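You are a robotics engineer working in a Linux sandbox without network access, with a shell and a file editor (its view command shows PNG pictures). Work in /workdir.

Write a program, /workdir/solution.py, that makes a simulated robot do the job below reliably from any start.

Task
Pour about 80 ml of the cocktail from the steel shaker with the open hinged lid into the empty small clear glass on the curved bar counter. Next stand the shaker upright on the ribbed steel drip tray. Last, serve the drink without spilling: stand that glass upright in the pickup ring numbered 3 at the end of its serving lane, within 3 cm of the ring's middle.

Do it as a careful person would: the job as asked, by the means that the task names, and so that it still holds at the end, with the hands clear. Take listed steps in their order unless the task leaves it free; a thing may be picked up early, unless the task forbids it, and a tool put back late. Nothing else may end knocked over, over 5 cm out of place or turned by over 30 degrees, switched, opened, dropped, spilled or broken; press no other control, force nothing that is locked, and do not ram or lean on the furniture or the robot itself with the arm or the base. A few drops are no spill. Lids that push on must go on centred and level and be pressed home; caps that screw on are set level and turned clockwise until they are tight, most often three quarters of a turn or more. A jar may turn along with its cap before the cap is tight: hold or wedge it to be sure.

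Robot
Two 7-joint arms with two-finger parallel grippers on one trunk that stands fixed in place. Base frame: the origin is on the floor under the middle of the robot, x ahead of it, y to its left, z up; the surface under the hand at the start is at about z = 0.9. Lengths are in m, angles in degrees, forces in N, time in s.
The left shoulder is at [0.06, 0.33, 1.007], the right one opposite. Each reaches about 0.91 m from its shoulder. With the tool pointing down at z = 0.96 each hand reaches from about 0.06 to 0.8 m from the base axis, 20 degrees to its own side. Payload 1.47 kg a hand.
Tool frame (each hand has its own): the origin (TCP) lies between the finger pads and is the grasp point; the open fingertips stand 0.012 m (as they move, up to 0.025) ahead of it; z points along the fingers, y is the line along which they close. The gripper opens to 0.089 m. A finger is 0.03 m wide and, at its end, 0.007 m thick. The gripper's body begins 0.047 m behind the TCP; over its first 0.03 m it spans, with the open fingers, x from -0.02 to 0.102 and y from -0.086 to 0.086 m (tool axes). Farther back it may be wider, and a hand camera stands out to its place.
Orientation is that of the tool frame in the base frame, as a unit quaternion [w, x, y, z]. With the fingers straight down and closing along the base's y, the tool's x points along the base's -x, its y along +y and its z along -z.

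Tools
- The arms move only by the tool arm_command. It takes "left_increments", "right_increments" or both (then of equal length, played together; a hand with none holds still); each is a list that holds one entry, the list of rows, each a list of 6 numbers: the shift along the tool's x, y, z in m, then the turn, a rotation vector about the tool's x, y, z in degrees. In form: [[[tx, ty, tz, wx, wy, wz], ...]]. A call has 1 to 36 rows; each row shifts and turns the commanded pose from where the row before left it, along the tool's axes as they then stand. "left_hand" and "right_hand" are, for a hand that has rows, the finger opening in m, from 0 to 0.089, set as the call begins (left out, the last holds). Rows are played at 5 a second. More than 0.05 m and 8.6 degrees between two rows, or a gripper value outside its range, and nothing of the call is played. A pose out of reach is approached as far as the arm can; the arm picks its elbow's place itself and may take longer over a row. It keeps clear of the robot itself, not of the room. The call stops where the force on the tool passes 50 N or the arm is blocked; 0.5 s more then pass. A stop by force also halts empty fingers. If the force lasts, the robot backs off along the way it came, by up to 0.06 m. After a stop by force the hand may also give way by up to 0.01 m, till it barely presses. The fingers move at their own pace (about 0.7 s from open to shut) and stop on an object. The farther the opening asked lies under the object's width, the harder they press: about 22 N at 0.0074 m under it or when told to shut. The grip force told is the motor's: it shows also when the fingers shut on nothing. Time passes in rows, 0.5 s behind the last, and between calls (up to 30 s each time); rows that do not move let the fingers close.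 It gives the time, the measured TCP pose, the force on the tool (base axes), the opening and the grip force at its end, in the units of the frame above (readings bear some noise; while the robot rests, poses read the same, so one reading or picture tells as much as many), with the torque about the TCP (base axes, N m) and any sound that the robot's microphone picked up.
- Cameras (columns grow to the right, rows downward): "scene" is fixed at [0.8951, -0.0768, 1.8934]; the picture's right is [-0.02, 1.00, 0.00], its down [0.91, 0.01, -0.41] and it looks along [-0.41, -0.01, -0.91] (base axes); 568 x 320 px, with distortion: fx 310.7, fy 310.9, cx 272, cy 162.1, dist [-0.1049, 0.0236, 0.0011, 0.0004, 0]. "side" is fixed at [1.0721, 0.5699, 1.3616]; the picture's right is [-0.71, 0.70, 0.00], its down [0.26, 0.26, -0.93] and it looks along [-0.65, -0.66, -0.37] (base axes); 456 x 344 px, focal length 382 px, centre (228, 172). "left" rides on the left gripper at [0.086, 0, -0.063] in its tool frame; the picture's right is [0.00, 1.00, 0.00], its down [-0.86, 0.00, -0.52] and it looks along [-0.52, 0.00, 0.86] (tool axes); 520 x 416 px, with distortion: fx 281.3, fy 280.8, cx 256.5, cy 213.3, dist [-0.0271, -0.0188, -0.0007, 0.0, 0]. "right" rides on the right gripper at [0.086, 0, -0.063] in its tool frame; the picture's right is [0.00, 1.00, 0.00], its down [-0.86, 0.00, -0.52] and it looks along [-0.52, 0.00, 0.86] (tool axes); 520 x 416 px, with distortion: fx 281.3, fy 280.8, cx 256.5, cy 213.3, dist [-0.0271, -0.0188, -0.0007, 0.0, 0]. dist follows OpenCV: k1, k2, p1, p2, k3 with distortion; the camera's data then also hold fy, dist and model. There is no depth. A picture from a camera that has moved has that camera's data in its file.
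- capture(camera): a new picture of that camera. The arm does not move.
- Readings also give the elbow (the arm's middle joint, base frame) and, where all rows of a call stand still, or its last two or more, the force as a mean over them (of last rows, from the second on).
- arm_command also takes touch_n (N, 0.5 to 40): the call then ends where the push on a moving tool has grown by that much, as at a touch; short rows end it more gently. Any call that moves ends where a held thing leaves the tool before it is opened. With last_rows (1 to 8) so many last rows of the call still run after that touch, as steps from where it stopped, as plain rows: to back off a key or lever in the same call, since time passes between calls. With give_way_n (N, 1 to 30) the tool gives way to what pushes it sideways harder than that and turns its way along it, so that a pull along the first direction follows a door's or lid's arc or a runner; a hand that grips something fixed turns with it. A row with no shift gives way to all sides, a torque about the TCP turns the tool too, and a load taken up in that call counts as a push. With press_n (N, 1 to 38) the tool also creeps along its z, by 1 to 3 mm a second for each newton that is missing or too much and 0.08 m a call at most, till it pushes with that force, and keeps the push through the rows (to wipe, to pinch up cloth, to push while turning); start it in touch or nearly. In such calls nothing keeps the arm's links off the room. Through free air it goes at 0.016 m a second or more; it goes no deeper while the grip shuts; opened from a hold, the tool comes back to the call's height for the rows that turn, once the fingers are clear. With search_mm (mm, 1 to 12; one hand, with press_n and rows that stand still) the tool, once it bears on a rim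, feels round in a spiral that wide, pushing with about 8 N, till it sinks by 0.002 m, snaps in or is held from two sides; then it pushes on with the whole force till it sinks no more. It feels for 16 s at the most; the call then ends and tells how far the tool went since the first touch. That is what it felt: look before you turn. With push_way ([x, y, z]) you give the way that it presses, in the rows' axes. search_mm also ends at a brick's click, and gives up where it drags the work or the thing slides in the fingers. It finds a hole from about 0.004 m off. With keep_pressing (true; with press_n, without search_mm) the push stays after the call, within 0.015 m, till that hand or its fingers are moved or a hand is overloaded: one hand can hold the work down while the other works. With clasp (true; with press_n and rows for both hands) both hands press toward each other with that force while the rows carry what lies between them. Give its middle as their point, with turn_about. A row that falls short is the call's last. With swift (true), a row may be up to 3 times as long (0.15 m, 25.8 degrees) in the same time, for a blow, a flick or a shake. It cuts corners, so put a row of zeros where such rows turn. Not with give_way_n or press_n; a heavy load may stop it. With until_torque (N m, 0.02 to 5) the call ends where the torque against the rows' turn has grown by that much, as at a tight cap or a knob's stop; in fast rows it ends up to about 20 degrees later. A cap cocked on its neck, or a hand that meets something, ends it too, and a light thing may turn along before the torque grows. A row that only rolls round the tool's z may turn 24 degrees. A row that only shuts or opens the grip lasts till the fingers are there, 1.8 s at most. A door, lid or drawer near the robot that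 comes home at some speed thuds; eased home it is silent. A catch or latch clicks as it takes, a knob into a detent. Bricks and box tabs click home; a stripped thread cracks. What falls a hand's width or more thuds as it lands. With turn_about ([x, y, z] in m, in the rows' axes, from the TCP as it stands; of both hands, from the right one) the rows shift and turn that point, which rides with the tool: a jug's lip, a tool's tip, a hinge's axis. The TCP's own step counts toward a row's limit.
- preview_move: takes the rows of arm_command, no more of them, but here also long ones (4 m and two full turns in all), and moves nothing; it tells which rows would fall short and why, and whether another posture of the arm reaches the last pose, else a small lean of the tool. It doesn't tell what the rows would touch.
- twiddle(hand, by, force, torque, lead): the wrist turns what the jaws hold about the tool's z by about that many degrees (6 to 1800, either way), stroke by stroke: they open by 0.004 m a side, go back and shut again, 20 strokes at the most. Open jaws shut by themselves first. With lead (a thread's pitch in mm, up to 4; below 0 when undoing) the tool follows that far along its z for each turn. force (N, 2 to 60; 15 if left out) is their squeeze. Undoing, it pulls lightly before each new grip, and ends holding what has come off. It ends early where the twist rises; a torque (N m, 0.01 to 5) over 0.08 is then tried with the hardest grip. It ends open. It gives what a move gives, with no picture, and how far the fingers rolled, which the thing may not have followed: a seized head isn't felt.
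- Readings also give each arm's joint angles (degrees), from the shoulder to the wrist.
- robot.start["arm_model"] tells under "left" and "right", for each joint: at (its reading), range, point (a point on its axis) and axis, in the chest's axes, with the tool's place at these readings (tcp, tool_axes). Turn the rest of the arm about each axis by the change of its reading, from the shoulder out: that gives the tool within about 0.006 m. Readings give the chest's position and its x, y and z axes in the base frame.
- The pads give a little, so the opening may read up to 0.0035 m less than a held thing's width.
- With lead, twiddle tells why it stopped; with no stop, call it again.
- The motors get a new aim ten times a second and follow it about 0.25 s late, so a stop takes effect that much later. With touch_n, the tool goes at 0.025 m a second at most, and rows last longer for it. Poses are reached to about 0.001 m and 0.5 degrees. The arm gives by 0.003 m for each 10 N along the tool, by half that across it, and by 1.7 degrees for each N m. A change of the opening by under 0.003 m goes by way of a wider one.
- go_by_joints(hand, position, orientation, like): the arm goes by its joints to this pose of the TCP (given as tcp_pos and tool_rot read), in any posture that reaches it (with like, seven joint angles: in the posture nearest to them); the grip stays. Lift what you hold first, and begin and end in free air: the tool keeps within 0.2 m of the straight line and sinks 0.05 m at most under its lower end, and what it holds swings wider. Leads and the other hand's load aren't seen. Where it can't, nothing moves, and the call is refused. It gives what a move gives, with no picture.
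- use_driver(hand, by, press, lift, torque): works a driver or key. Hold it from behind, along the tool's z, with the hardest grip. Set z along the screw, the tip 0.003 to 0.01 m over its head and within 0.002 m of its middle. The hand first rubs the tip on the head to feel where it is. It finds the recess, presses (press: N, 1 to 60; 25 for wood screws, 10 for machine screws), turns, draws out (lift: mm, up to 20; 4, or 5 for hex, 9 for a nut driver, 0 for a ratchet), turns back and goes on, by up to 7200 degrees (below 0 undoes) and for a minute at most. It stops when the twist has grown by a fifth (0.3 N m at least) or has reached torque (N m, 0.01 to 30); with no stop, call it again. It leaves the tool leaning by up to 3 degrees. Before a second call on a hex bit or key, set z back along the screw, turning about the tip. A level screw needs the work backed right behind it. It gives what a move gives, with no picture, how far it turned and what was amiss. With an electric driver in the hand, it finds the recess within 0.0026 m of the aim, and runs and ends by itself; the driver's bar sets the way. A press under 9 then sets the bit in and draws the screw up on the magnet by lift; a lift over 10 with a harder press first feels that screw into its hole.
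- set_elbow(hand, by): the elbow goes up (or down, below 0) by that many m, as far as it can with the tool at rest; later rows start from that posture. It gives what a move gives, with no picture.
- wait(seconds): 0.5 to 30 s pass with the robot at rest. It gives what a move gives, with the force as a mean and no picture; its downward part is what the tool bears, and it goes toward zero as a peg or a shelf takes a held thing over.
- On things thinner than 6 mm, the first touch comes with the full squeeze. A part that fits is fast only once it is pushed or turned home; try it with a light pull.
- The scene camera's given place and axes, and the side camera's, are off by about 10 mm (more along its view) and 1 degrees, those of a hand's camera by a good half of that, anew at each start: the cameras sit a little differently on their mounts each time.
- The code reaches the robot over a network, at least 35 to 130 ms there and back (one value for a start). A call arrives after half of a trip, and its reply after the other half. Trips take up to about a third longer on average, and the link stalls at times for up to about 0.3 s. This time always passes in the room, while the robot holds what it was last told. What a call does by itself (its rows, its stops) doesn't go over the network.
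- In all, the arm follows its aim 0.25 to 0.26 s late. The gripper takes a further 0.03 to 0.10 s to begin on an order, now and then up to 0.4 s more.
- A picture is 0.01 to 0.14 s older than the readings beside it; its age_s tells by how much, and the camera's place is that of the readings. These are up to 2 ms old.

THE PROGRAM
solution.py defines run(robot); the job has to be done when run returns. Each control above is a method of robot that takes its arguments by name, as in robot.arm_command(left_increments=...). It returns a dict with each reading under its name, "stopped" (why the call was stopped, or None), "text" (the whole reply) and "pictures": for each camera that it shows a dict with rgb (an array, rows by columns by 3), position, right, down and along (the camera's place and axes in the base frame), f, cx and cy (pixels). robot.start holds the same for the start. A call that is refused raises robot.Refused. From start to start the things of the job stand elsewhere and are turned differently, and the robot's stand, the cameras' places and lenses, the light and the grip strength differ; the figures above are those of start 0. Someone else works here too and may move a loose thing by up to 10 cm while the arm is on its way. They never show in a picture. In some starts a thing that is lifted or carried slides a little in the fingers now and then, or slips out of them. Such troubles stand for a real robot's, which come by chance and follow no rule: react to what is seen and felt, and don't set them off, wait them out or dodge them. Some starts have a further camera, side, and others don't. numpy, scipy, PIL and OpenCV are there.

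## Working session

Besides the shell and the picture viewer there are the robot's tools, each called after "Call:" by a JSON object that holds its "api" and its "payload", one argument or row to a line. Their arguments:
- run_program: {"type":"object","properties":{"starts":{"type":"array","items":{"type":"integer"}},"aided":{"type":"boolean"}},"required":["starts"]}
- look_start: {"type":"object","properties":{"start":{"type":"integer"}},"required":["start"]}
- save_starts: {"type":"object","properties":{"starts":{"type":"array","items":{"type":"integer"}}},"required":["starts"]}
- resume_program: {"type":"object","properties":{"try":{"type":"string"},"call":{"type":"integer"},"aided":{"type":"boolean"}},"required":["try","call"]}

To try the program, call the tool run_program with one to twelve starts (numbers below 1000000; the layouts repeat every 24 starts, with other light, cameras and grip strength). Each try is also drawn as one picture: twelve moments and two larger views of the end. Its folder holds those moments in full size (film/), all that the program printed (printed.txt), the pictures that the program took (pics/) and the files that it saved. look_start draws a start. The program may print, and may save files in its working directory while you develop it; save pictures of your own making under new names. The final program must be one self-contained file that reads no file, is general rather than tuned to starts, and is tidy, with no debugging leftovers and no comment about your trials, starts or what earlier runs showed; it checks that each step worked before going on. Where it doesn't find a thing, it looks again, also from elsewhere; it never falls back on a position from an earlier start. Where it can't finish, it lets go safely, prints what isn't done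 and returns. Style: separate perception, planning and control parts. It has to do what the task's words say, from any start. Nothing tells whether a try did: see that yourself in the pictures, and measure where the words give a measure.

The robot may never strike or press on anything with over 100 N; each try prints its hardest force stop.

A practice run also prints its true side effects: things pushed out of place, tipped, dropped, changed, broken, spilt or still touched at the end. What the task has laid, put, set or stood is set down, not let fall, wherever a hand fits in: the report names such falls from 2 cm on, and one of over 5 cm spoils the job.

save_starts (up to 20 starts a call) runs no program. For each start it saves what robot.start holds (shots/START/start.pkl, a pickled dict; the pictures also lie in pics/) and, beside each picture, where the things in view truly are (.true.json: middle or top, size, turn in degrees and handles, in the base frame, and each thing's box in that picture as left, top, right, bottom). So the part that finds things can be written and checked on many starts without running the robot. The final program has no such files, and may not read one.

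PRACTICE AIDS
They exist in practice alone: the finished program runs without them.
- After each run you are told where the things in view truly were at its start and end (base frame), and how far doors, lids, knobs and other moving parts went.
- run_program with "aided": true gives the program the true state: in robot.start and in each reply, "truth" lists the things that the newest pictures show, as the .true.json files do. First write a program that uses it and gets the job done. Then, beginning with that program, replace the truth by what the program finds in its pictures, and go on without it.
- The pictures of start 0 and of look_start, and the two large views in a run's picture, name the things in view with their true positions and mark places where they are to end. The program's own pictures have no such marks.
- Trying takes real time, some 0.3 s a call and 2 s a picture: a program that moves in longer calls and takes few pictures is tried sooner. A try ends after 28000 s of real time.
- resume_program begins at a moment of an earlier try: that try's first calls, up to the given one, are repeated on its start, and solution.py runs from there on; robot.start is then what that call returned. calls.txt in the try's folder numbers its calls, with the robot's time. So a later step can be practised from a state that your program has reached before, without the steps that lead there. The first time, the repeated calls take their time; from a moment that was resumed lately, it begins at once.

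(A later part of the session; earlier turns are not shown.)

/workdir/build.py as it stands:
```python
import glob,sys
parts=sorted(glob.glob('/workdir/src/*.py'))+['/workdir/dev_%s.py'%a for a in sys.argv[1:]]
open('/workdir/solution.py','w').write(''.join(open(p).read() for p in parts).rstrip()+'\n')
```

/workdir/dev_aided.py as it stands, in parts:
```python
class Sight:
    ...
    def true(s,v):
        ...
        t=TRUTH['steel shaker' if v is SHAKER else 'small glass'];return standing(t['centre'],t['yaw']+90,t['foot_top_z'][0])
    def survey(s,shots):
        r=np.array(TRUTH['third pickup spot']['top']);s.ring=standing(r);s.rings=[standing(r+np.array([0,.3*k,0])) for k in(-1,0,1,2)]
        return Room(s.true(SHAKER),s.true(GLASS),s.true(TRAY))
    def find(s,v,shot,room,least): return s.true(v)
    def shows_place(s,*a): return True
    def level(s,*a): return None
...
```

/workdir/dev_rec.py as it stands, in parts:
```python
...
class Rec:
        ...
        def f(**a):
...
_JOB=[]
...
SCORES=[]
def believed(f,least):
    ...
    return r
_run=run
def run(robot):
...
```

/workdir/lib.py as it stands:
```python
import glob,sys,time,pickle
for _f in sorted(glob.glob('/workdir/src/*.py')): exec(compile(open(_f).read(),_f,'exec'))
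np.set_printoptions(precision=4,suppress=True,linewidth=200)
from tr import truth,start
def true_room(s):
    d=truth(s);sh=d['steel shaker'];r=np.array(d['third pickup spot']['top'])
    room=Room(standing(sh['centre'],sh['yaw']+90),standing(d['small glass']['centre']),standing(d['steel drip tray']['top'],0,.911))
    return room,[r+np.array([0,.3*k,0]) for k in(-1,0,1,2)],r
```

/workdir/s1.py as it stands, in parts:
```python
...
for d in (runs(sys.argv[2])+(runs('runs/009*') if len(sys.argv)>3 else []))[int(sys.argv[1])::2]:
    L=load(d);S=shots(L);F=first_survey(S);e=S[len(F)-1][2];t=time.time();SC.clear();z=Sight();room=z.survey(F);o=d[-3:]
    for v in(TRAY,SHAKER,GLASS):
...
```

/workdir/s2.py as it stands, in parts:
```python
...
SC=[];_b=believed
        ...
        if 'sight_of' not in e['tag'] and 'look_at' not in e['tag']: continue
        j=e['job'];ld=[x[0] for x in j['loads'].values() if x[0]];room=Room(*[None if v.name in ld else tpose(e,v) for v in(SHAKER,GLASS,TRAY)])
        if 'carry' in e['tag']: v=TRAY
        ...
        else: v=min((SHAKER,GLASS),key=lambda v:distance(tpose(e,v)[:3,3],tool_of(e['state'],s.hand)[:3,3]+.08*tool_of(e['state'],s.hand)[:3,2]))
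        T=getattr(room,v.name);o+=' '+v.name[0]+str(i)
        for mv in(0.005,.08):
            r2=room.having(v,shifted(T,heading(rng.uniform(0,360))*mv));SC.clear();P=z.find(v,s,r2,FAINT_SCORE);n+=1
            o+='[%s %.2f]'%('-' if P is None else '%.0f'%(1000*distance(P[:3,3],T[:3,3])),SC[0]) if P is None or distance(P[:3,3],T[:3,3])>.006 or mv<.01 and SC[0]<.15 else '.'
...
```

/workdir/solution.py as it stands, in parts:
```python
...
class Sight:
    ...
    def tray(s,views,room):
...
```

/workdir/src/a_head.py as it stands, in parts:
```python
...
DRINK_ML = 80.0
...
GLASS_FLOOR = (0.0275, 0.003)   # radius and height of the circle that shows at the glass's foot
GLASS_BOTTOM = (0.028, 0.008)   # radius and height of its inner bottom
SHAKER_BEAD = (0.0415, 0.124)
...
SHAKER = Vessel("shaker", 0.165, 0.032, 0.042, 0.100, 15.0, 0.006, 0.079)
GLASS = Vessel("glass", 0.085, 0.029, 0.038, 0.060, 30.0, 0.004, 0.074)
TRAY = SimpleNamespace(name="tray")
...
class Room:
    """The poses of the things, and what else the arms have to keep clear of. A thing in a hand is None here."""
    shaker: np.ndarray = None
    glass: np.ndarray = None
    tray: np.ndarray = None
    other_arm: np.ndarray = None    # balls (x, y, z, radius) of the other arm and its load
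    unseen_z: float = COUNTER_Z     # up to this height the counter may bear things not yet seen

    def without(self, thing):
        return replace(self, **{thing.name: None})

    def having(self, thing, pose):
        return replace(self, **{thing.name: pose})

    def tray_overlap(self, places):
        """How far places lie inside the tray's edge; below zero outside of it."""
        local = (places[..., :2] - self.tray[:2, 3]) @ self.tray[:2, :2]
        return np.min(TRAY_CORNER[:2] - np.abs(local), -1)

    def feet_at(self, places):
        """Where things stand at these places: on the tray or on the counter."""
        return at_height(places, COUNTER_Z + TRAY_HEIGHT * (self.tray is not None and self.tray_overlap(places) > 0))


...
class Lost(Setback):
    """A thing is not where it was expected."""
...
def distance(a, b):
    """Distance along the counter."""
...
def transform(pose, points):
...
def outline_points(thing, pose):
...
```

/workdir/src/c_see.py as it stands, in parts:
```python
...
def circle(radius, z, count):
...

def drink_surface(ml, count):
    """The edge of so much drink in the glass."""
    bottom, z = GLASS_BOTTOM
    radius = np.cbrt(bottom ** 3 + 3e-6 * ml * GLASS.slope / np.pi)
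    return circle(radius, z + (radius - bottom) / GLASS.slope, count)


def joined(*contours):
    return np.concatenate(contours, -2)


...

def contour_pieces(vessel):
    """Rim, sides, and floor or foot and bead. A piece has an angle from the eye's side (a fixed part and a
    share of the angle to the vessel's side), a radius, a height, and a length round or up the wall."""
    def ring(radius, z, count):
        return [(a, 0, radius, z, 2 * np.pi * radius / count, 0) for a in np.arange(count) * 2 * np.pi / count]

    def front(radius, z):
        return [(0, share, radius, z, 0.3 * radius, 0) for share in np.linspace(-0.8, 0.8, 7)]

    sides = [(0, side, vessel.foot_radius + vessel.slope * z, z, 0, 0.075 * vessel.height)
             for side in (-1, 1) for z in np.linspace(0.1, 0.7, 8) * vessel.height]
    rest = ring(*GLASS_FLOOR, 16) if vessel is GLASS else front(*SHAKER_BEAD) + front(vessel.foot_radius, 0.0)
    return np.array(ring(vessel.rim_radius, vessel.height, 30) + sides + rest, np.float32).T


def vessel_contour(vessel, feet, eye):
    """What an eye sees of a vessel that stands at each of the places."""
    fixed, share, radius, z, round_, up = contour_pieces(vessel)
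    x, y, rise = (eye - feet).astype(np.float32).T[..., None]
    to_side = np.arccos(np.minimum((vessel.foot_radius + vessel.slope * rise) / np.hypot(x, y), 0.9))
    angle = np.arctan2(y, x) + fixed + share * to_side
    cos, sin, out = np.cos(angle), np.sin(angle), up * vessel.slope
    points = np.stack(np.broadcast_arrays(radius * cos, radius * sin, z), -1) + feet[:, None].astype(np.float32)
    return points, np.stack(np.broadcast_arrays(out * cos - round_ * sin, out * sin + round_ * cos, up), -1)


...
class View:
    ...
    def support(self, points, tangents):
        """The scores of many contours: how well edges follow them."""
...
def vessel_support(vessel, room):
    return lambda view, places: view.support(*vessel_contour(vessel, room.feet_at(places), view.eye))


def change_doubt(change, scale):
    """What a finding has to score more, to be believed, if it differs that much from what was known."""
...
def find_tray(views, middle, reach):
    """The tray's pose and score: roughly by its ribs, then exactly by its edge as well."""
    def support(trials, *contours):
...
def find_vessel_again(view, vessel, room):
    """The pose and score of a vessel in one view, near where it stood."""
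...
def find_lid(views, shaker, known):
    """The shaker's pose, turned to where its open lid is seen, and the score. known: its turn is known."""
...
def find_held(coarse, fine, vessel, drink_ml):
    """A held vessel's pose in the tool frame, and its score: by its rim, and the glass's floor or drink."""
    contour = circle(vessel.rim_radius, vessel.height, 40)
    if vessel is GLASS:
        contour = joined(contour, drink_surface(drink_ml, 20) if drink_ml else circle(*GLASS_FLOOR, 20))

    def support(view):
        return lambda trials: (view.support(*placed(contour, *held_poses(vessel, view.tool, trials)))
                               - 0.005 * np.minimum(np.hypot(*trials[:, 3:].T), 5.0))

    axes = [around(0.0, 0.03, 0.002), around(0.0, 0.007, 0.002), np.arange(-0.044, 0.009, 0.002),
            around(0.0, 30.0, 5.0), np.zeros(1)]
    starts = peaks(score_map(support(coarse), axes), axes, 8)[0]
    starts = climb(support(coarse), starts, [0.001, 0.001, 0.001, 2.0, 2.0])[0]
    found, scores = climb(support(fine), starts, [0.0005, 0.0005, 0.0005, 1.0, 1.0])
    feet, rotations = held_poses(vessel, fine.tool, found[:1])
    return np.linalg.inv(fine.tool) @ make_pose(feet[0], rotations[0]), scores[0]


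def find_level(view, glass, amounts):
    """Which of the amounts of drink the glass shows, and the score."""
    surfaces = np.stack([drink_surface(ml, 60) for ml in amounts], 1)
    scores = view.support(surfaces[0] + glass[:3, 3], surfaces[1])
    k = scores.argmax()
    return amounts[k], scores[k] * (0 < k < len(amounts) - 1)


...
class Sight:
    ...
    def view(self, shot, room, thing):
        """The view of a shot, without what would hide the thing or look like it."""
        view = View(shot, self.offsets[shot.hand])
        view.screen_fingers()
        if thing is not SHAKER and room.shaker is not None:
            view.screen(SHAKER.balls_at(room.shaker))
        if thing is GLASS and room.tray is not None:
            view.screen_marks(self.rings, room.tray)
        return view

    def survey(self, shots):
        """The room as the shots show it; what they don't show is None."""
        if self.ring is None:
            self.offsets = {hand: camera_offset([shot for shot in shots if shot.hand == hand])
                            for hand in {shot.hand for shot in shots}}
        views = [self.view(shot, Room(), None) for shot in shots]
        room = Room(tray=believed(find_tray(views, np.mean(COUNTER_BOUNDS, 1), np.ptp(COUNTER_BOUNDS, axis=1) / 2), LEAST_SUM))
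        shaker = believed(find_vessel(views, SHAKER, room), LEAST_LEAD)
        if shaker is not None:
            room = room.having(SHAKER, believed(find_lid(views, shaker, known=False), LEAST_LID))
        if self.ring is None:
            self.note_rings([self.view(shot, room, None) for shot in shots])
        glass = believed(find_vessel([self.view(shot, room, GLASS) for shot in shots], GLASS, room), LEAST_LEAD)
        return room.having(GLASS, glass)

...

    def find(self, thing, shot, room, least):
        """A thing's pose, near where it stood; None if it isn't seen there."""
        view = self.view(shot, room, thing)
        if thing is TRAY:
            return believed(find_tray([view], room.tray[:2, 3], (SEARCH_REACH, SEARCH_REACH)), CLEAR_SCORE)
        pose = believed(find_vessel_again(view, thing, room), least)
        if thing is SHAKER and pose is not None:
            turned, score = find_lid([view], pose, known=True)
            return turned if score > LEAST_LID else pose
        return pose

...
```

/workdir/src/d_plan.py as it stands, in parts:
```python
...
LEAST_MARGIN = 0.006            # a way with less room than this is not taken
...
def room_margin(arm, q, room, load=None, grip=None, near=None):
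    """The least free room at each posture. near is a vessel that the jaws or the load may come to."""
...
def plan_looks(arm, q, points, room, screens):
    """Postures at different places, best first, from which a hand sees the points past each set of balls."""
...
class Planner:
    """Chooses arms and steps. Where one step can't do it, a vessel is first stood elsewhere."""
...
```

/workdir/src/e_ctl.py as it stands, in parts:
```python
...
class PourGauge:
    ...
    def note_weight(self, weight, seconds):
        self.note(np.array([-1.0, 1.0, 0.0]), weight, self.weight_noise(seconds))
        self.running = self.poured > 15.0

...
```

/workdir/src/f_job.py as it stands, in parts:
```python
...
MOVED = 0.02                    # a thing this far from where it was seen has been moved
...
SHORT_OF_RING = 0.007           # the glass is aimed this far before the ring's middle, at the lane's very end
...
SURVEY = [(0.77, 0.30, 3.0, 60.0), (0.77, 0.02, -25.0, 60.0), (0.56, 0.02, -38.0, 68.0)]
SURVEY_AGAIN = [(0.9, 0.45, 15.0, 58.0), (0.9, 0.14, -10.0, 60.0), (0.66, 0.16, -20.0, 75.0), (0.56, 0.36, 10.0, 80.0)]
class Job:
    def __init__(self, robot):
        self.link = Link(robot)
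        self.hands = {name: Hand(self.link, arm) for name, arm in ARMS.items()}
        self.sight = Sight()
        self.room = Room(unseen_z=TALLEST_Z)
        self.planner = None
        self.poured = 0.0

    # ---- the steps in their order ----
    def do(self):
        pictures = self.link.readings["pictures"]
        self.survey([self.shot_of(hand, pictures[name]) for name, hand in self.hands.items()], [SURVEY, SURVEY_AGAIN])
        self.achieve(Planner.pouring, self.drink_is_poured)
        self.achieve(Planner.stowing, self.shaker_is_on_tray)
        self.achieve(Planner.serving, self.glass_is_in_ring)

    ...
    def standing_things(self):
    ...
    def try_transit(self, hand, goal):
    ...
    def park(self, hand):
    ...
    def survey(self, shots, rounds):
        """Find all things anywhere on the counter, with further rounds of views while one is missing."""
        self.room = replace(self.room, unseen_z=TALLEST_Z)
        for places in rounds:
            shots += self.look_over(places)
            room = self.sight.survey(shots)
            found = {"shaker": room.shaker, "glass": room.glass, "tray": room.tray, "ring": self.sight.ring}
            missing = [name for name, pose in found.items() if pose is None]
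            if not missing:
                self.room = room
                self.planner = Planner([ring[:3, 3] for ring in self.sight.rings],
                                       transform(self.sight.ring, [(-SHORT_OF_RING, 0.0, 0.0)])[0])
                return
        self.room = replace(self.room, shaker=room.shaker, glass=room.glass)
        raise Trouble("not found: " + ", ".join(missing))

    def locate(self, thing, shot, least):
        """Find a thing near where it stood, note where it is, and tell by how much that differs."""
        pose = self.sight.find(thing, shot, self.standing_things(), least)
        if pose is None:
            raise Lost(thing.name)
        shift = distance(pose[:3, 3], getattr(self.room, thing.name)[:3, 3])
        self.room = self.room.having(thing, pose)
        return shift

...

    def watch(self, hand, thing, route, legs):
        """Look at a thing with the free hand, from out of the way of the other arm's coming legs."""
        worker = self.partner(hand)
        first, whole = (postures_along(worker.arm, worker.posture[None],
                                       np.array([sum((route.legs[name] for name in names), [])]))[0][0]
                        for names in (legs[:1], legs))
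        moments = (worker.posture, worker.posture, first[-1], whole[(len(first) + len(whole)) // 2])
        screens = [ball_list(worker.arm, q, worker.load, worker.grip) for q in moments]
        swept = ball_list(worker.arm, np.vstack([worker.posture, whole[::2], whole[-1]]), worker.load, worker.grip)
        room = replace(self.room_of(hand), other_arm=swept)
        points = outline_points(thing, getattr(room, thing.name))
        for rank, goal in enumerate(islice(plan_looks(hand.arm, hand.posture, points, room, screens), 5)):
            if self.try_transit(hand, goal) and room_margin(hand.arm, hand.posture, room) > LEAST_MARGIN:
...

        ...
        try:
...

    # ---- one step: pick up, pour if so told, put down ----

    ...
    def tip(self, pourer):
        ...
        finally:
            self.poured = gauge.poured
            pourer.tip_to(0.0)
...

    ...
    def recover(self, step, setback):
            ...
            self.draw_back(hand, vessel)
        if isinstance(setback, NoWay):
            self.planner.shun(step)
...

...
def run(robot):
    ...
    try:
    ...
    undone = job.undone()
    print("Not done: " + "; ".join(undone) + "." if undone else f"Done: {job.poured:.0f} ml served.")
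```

View /workdir/v/a.png

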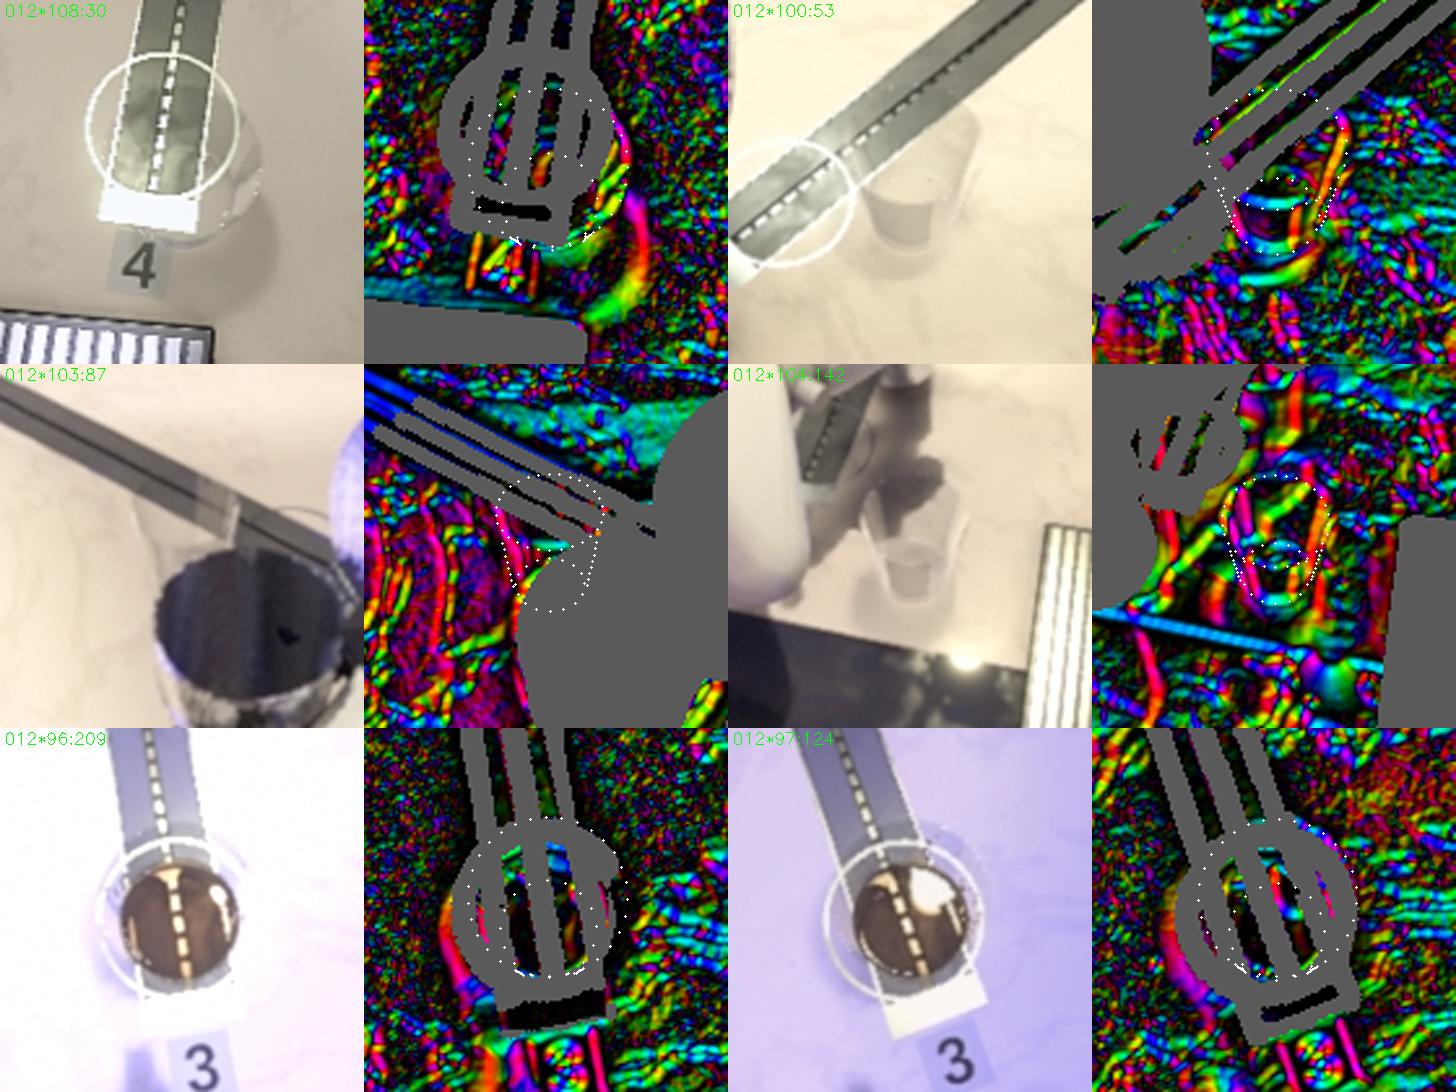

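```bash
cd /workdir && cat > ed.py <<'E'
def cut(s,a,b,new=''):
    i=s.index(a);j=s.index(b,i+1) if b else len(s);return s[:i]+new+s[j:]
def rep(s,a,b):
    assert a in s,a
    return s.replace(a,b)
class F:
    def __init__(s,p): s.p=p if '.' in p else __import__('glob').glob('/workdir/src/'+p+'*.py')[0];s.s=open(s.p).read()
    def __enter__(s): return s
    def __exit__(s,t,*a):
        if t is None: open(s.p,'w').write(s.s)
    def rep(s,a,b): s.s=rep(s.s,a,b)
    def cut(s,a,b,new=''): s.s=cut(s.s,a,b,new)
E
python - <<'E'
from ed import *
with F('a') as f:
    f.rep('''    tray: np.ndarray = None
''','''    tray: np.ndarray = None
    drink_ml: float = 0.0           # what the glass holds
''')
with F('c') as f:
    f.cut('def drink_surface','def joined','''def inner_circle(drink_ml):
    """Radius and height of the circle that shows in the glass: the drink's surface, or else the floor."""
    bottom, z = GLASS_BOTTOM
    radius = np.cbrt(bottom ** 3 + 3e-6 * drink_ml * GLASS.slope / np.pi)
    return (radius, z + (radius - bottom) / GLASS.slope) if drink_ml > 0 else GLASS_FLOOR


''')
    f.rep("def contour_pieces(vessel):","def contour_pieces(vessel, drink_ml):")
    f.rep("Rim, sides, and floor or foot and bead.","Rim, sides, and inner circle or foot and bead.")
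    f.rep('''    rest = ring(*GLASS_FLOOR, 16) if vessel is GLASS else front(*SHAKER_BEAD) + front(vessel.foot_radius, 0.0)
''','''    bands = front(*SHAKER_BEAD) + front(vessel.foot_radius, 0.0)
    rest = bands if vessel is SHAKER else ring(*inner_circle(drink_ml), 18)
''')
    f.rep("def vessel_contour(vessel, feet, eye):","def vessel_contour(pieces, vessel, feet, eye):")
    f.rep("up = contour_pieces(vessel)","up = pieces")
    f.rep("    return lambda view, places: view.support(*vessel_contour(vessel, room.feet_at(places), view.eye))","""    pieces = contour_pieces(vessel, room.drink_ml)
    return lambda view, places: view.support(*vessel_contour(pieces, vessel, room.feet_at(places), view.eye))""")
    f.rep("drink_surface(drink_ml, 20) if drink_ml else circle(*GLASS_FLOOR, 20))","circle(*inner_circle(drink_ml), 20))")
    f.rep("drink_surface(ml, 60)","circle(*inner_circle(ml), 60)")
    f.rep("if thing is GLASS and room.tray is not None:","if thing is GLASS and room.tray is not None and room.drink_ml < DRINK_ML / 2:")
    f.rep("def survey(self, shots):","def survey(self, shots, drink_ml):")
    f.rep('''        room = Room(tray=believed(find_tray(views, np.mean(COUNTER_BOUNDS, 1), np.ptp(COUNTER_BOUNDS, axis=1) / 2), LEAST_SUM))
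''','''        tray = find_tray(views, np.mean(COUNTER_BOUNDS, 1), np.ptp(COUNTER_BOUNDS, axis=1) / 2)
        room = Room(tray=believed(tray, LEAST_SUM), drink_ml=drink_ml)
''')
    f.cut("    def find(self, thing","    def shows_place",'''    def find(self, thing, shot, room):
        """A thing's pose, near where it stood, and its score."""
        view = self.view(shot, room, thing)
        if thing is TRAY:
            pose, score = find_tray([view], room.tray[:2, 3], (SEARCH_REACH, SEARCH_REACH))
            return pose, score - change_doubt(distance(pose[:3, 3], room.tray[:3, 3]), 0.02)
        pose, score = find_vessel_again(view, thing, room)
        turned = believed(find_lid([view], pose, known=True), LEAST_LID) if thing is SHAKER else None
        return (pose if turned is None else turned), score

''')
with F('f') as f:
    f.rep("        self.poured = 0.0\n","")
    f.rep("self.poured = gauge.poured","self.room = replace(self.room, drink_ml=gauge.poured)")
    f.s=f.s.replace("self.poured","self.room.drink_ml").replace("job.poured","job.room.drink_ml")
    f.rep("self.sight.survey(shots)","self.sight.survey(shots, self.room.drink_ml)")
    f.rep('''                self.planner = Planner([ring[:3, 3] for ring in self.sight.rings],
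                                       transform(self.sight.ring, [(-SHORT_OF_RING, 0.0, 0.0)])[0])
''','')
    f.rep("[SURVEY, SURVEY_AGAIN])\n","""[SURVEY, SURVEY_AGAIN])
        self.planner = Planner([ring[:3, 3] for ring in self.sight.rings],
                               transform(self.sight.ring, [(-SHORT_OF_RING, 0.0, 0.0)])[0])
""")
    f.cut("    def locate","    def watch",'''    def place_of(self, thing):
        return getattr(self.room, thing.name)[:3, 3]

    def locate(self, thing, shot):
        """Find a thing near where it stood and note where it is; tells whether it was seen clearly."""
        pose, score = self.sight.find(thing, shot, self.standing_things())
        if score < FAINT_SCORE:
            raise Lost(thing.name)
        self.room = self.room.having(thing, pose)
        return score > CLEAR_SCORE

    def look_at(self, thing, hand):
        """Find a thing again, and tell how far it is from where it stood."""
        before = self.place_of(thing)
        self.locate(thing, self.shot(hand))
        return distance(before, self.place_of(thing))

''')
    f.cut("        points = outline_points(thing","    # ---- one step",'''        pose, looks = getattr(room, thing.name), []
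        for goal in islice(plan_looks(hand.arm, hand.posture, outline_points(thing, pose), room, screens), 4):
            if self.try_transit(hand, goal) and room_margin(hand.arm, hand.posture, room) > LEAST_MARGIN:
                with suppress(Lost):
                    looks.append(self.locate(thing, self.shot(hand)))
            if any(looks):
                break
        if not looks:
            raise Lost(thing.name)
        if room_margin(hand.arm, hand.posture, room) < LEAST_MARGIN:
            self.park(hand)
        return distance(pose[:3, 3], self.place_of(thing))

    def has_moved(self, thing, hand):
        """A further look, which the working arm may block."""
        shot, before = self.shot(hand), self.place_of(thing)
        try:
            if self.sight.shows_place(thing, shot, self.standing_things()):
                self.locate(thing, shot)
        except Lost:
            return True
        return distance(before, self.place_of(thing)) > MOVED

''')
    f.rep("if isinstance(setback, NoWay):","if isinstance(setback, (NoWay, Lost)):")
with F('dev_aided.py') as f:
    f.rep("survey(s,shots)","survey(s,shots,ml)");f.rep("s.true(TRAY))","s.true(TRAY),ml)");f.rep("room,least): return s.true(v)","room): return s.true(v),1")
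with F('dev_rec.py') as f:
    f.rep("_run=run",'''_find=Sight.find
def _f(s,v,shot,room):
    P,sc=_find(s,v,shot,room);i=len(_JOB[0].link.robot.log)-1;SCORES.append((i,v.name,float(sc),0,P));d=distance(P[:3,3],getattr(room,v.name)[:3,3])
    if sc<.1 or d>.012: print('  find',i,v.name,'score %.2f shift %.0f'%(sc,d*1000))
    return P,sc
Sight.find=_f
_run=run''')
with F('s2.py') as f:
    f.rep("SC.clear();P=z.find(v,s,r2,FAINT_SCORE);n+=1","P,sc=z.find(v,s,r2);n+=1;SC=[sc];P=P if sc>.03 else None")
    f.rep("for v in(SHAKER,GLASS,TRAY)])","for v in(SHAKER,GLASS,TRAY)],drink_ml=80.*(i>first))")
    f.rep("n=0\n","n=0;first=min(i for i,e in enumerate(L) if 'nod_to' in e['tag'])\n")
    f.rep("T=getattr","if v is not GLASS or i<first: continue\n        T=getattr")
with F('s1.py') as f: f.rep("z.survey(F)","z.survey(F,0.)")
E
export OMP_NUM_THREADS=1; python s2.py 0 'runs/012_*' > o0.txt 2>&1 & python s2.py 1 'runs/012_*' > o1.txt 2>&1; wait; cat o0.txt o1.txt
python build.py aided rec; python mock.py 19 7 8 0 > o0.txt 2>&1 & python mock.py 4 6 12 21 > o1.txt 2>&1; wait; grep -v "gauge" o0.txt o1.txt -h | tail -70
```

```text
100: g96.. g98.. g100.. g102.. g104.. g106.. g108.. g110.. g121.. t0.5
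103: g131.. g133.. g135.. g137.. g139.. g141.. g143.. g145.. g156.. t0.5
107: g123.. g125.. g127.. g129.. g131.. g133.. g135.. g137.. g148.. t0.4
117: g125.. g127.. g129.. g131.. g133.. g135.. g137.. g139.. g150.[11 0.20] t0.4
t97: g99.. g101.. g103.. g105.. g107.. g109.. g111.. g113.. g124[11 0.35][11 0.24] t0.4
t99: g119.. g121.. g123.. g125.. g127.. g129.. g131.. g133.. g144.. t0.4
102: g99.. g101.. g103.. g105.. g107.. g109.. g111.. g113.. g124.. t0.5
104: g181.. g183.. g185.. g187.. g189.. g191.. g193.. g195.. g206[9 0.35][9 0.19] t0.5
108: g139.. g141.. g143.. g145.. g147.. g149.. g151.. g153.. g164.. t0.4
t96: g184.. g186.. g188.. g190.. g192.. g194.. g196.. g198.. g209.. t0.5
t98: g95.. g97.. g99.. g101.. g103.. g105.. g107.. g109.. g120.. t0.4
== start 19
t=32 call 27 step shaker left pours [ 0.454 -0.16   0.911] m 0.020
t=269 call 105 step glass left  [0.785 0.124 0.9  ] m 0.044
Done: 78 ml served.
sim 324 s, real 14 s, cpu 14 s, 142 calls
worst margin (0.0205, 91, 'left') poured 75
== start 7
t=30 call 26 step shaker right pours [ 0.56  -0.344  0.911] m 0.018
t=261 call 98 step glass right  [0.835 0.024 0.9  ] m 0.020
Done: 80 ml served.
sim 316 s, real 11 s, cpu 11 s, 135 calls
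worst margin (0.0152, 7, 'left', 'joints') poured 79
== start 8
t=34 call 28 step glass right  [0.68 0.18 0.9 ] m 0.033
t=77 call 57 step shaker left pours [ 0.708 -0.06   0.911] m 0.012
t=312 call 133 step glass left  [0.835 0.224 0.9  ] m 0.043
Done: 79 ml served.
sim 361 s, real 40 s, cpu 39 s, 167 calls
worst margin (0.0105, 113, 'left') poured 80
== start 0
t=32 call 27 step glass right  [0.68 0.06 0.9 ] m 0.028
t=73 call 55 step shaker right pours [ 0.51  -0.231  0.911] m 0.020
t=303 call 128 step glass left  [0.785 0.124 0.9  ] m 0.043
Done: 80 ml served.
sim 359 s, real 23 s, cpu 23 s, 166 calls
worst margin (0.0205, 113, 'right') poured 76
== start 4
t=32 call 27 step shaker left pours [ 0.51  -0.334  0.911] m 0.018
t=291 call 108 step glass right  [0.785 0.024 0.9  ] m 0.031
Done: 79 ml served.
sim 346 s, real 15 s, cpu 14 s, 146 calls
worst margin (0.0206, 63, 'left') poured 83
== start 6
t=30 call 26 step shaker left pours [0.504 0.14  0.911] m 0.020
t=268 call 102 step glass left  [0.735 0.424 0.9  ] m 0.037
Done: 79 ml served.
sim 320 s, real 10 s, cpu 10 s, 137 calls
worst margin (0.0205, 88, 'left') poured 78
== start 12
t=32 call 27 step glass right  [0.62 0.06 0.9 ] m 0.033
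t=75 call 56 step shaker right pours [ 0.612 -0.21   0.911] m 0.020
t=310 call 131 step glass left  [0.785 0.074 0.9  ] m 0.041
Done: 79 ml served.
sim 364 s, real 27 s, cpu 27 s, 168 calls
worst margin (0.0208, 88, 'right') poured 80
== start 21
t=34 call 28 step glass right  [0.68 0.   0.9 ] m 0.044
t=75 call 57 step shaker left pours [ 0.51  -0.282  0.911] m 0.020
t=355 call 143 step glass left  [0.785 0.074 0.9  ] m 0.044
Done: 82 ml served.
sim 405 s, real 21 s, cpu 20 s, 178 calls
worst margin (0.0207, 94, 'left') poured 83
```

```bash
cd /workdir && python - <<'E'
from ed import *
with F('c') as f:
    f.rep('''    def ring(radius, z, count):
        return [(a, 0, radius, z, 2 * np.pi * radius / count, 0) for a in np.arange(count) * 2 * np.pi / count]
''','''    def ring(radius, z, count, weight=1.0):
        return [(a, 0, radius, z, weight * 2 * np.pi * radius / count, 0) for a in np.arange(count) * 2 * np.pi / count]
''')
    f.rep("ring(*inner_circle(drink_ml), 18)","ring(*inner_circle(drink_ml), 20, 1.0 + 2.0 * drink_ml / DRINK_ML)")
E
export OMP_NUM_THREADS=1; python s2.py 0 'runs/012_*' > o0.txt 2>&1 & python s2.py 1 'runs/012_*' > o1.txt 2>&1; wait; cat o0.txt o1.txt; python build.py rec
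```

```text
100: g96.. g98.. g100.. g102.. g104.. g106.. g108.. g110.. g121.. t0.5
103: g131.. g133.. g135.. g137.. g139.. g141.. g143.. g145.. g156.. t0.6
107: g123.. g125.. g127.. g129.. g131.. g133.. g135.. g137.. g148.. t0.5
117: g125.. g127.. g129.. g131.. g133.. g135.. g137.. g139.. g150.. t0.5
t97: g99.. g101.. g103.. g105.. g107.. g109.. g111.. g113.. g124.. t0.4
t99: g119.. g121.. g123.. g125.. g127.. g129.. g131.. g133.. g144.. t0.5
102: g99.. g101.. g103.. g105.. g107.. g109.. g111.. g113.. g124.. t0.5
104: g181.. g183.. g185.. g187.. g189.. g191.. g193.. g195.. g206.. t0.6
108: g139.. g141.. g143.. g145.. g147.. g149.. g151.. g153.. g164.. t0.6
t96: g184.. g186.. g188.. g190.. g192.. g194.. g196.. g198.. g209.. t0.6
t98: g95.. g97.. g99.. g101.. g103.. g105.. g107.. g109.. g120.. t0.4
```

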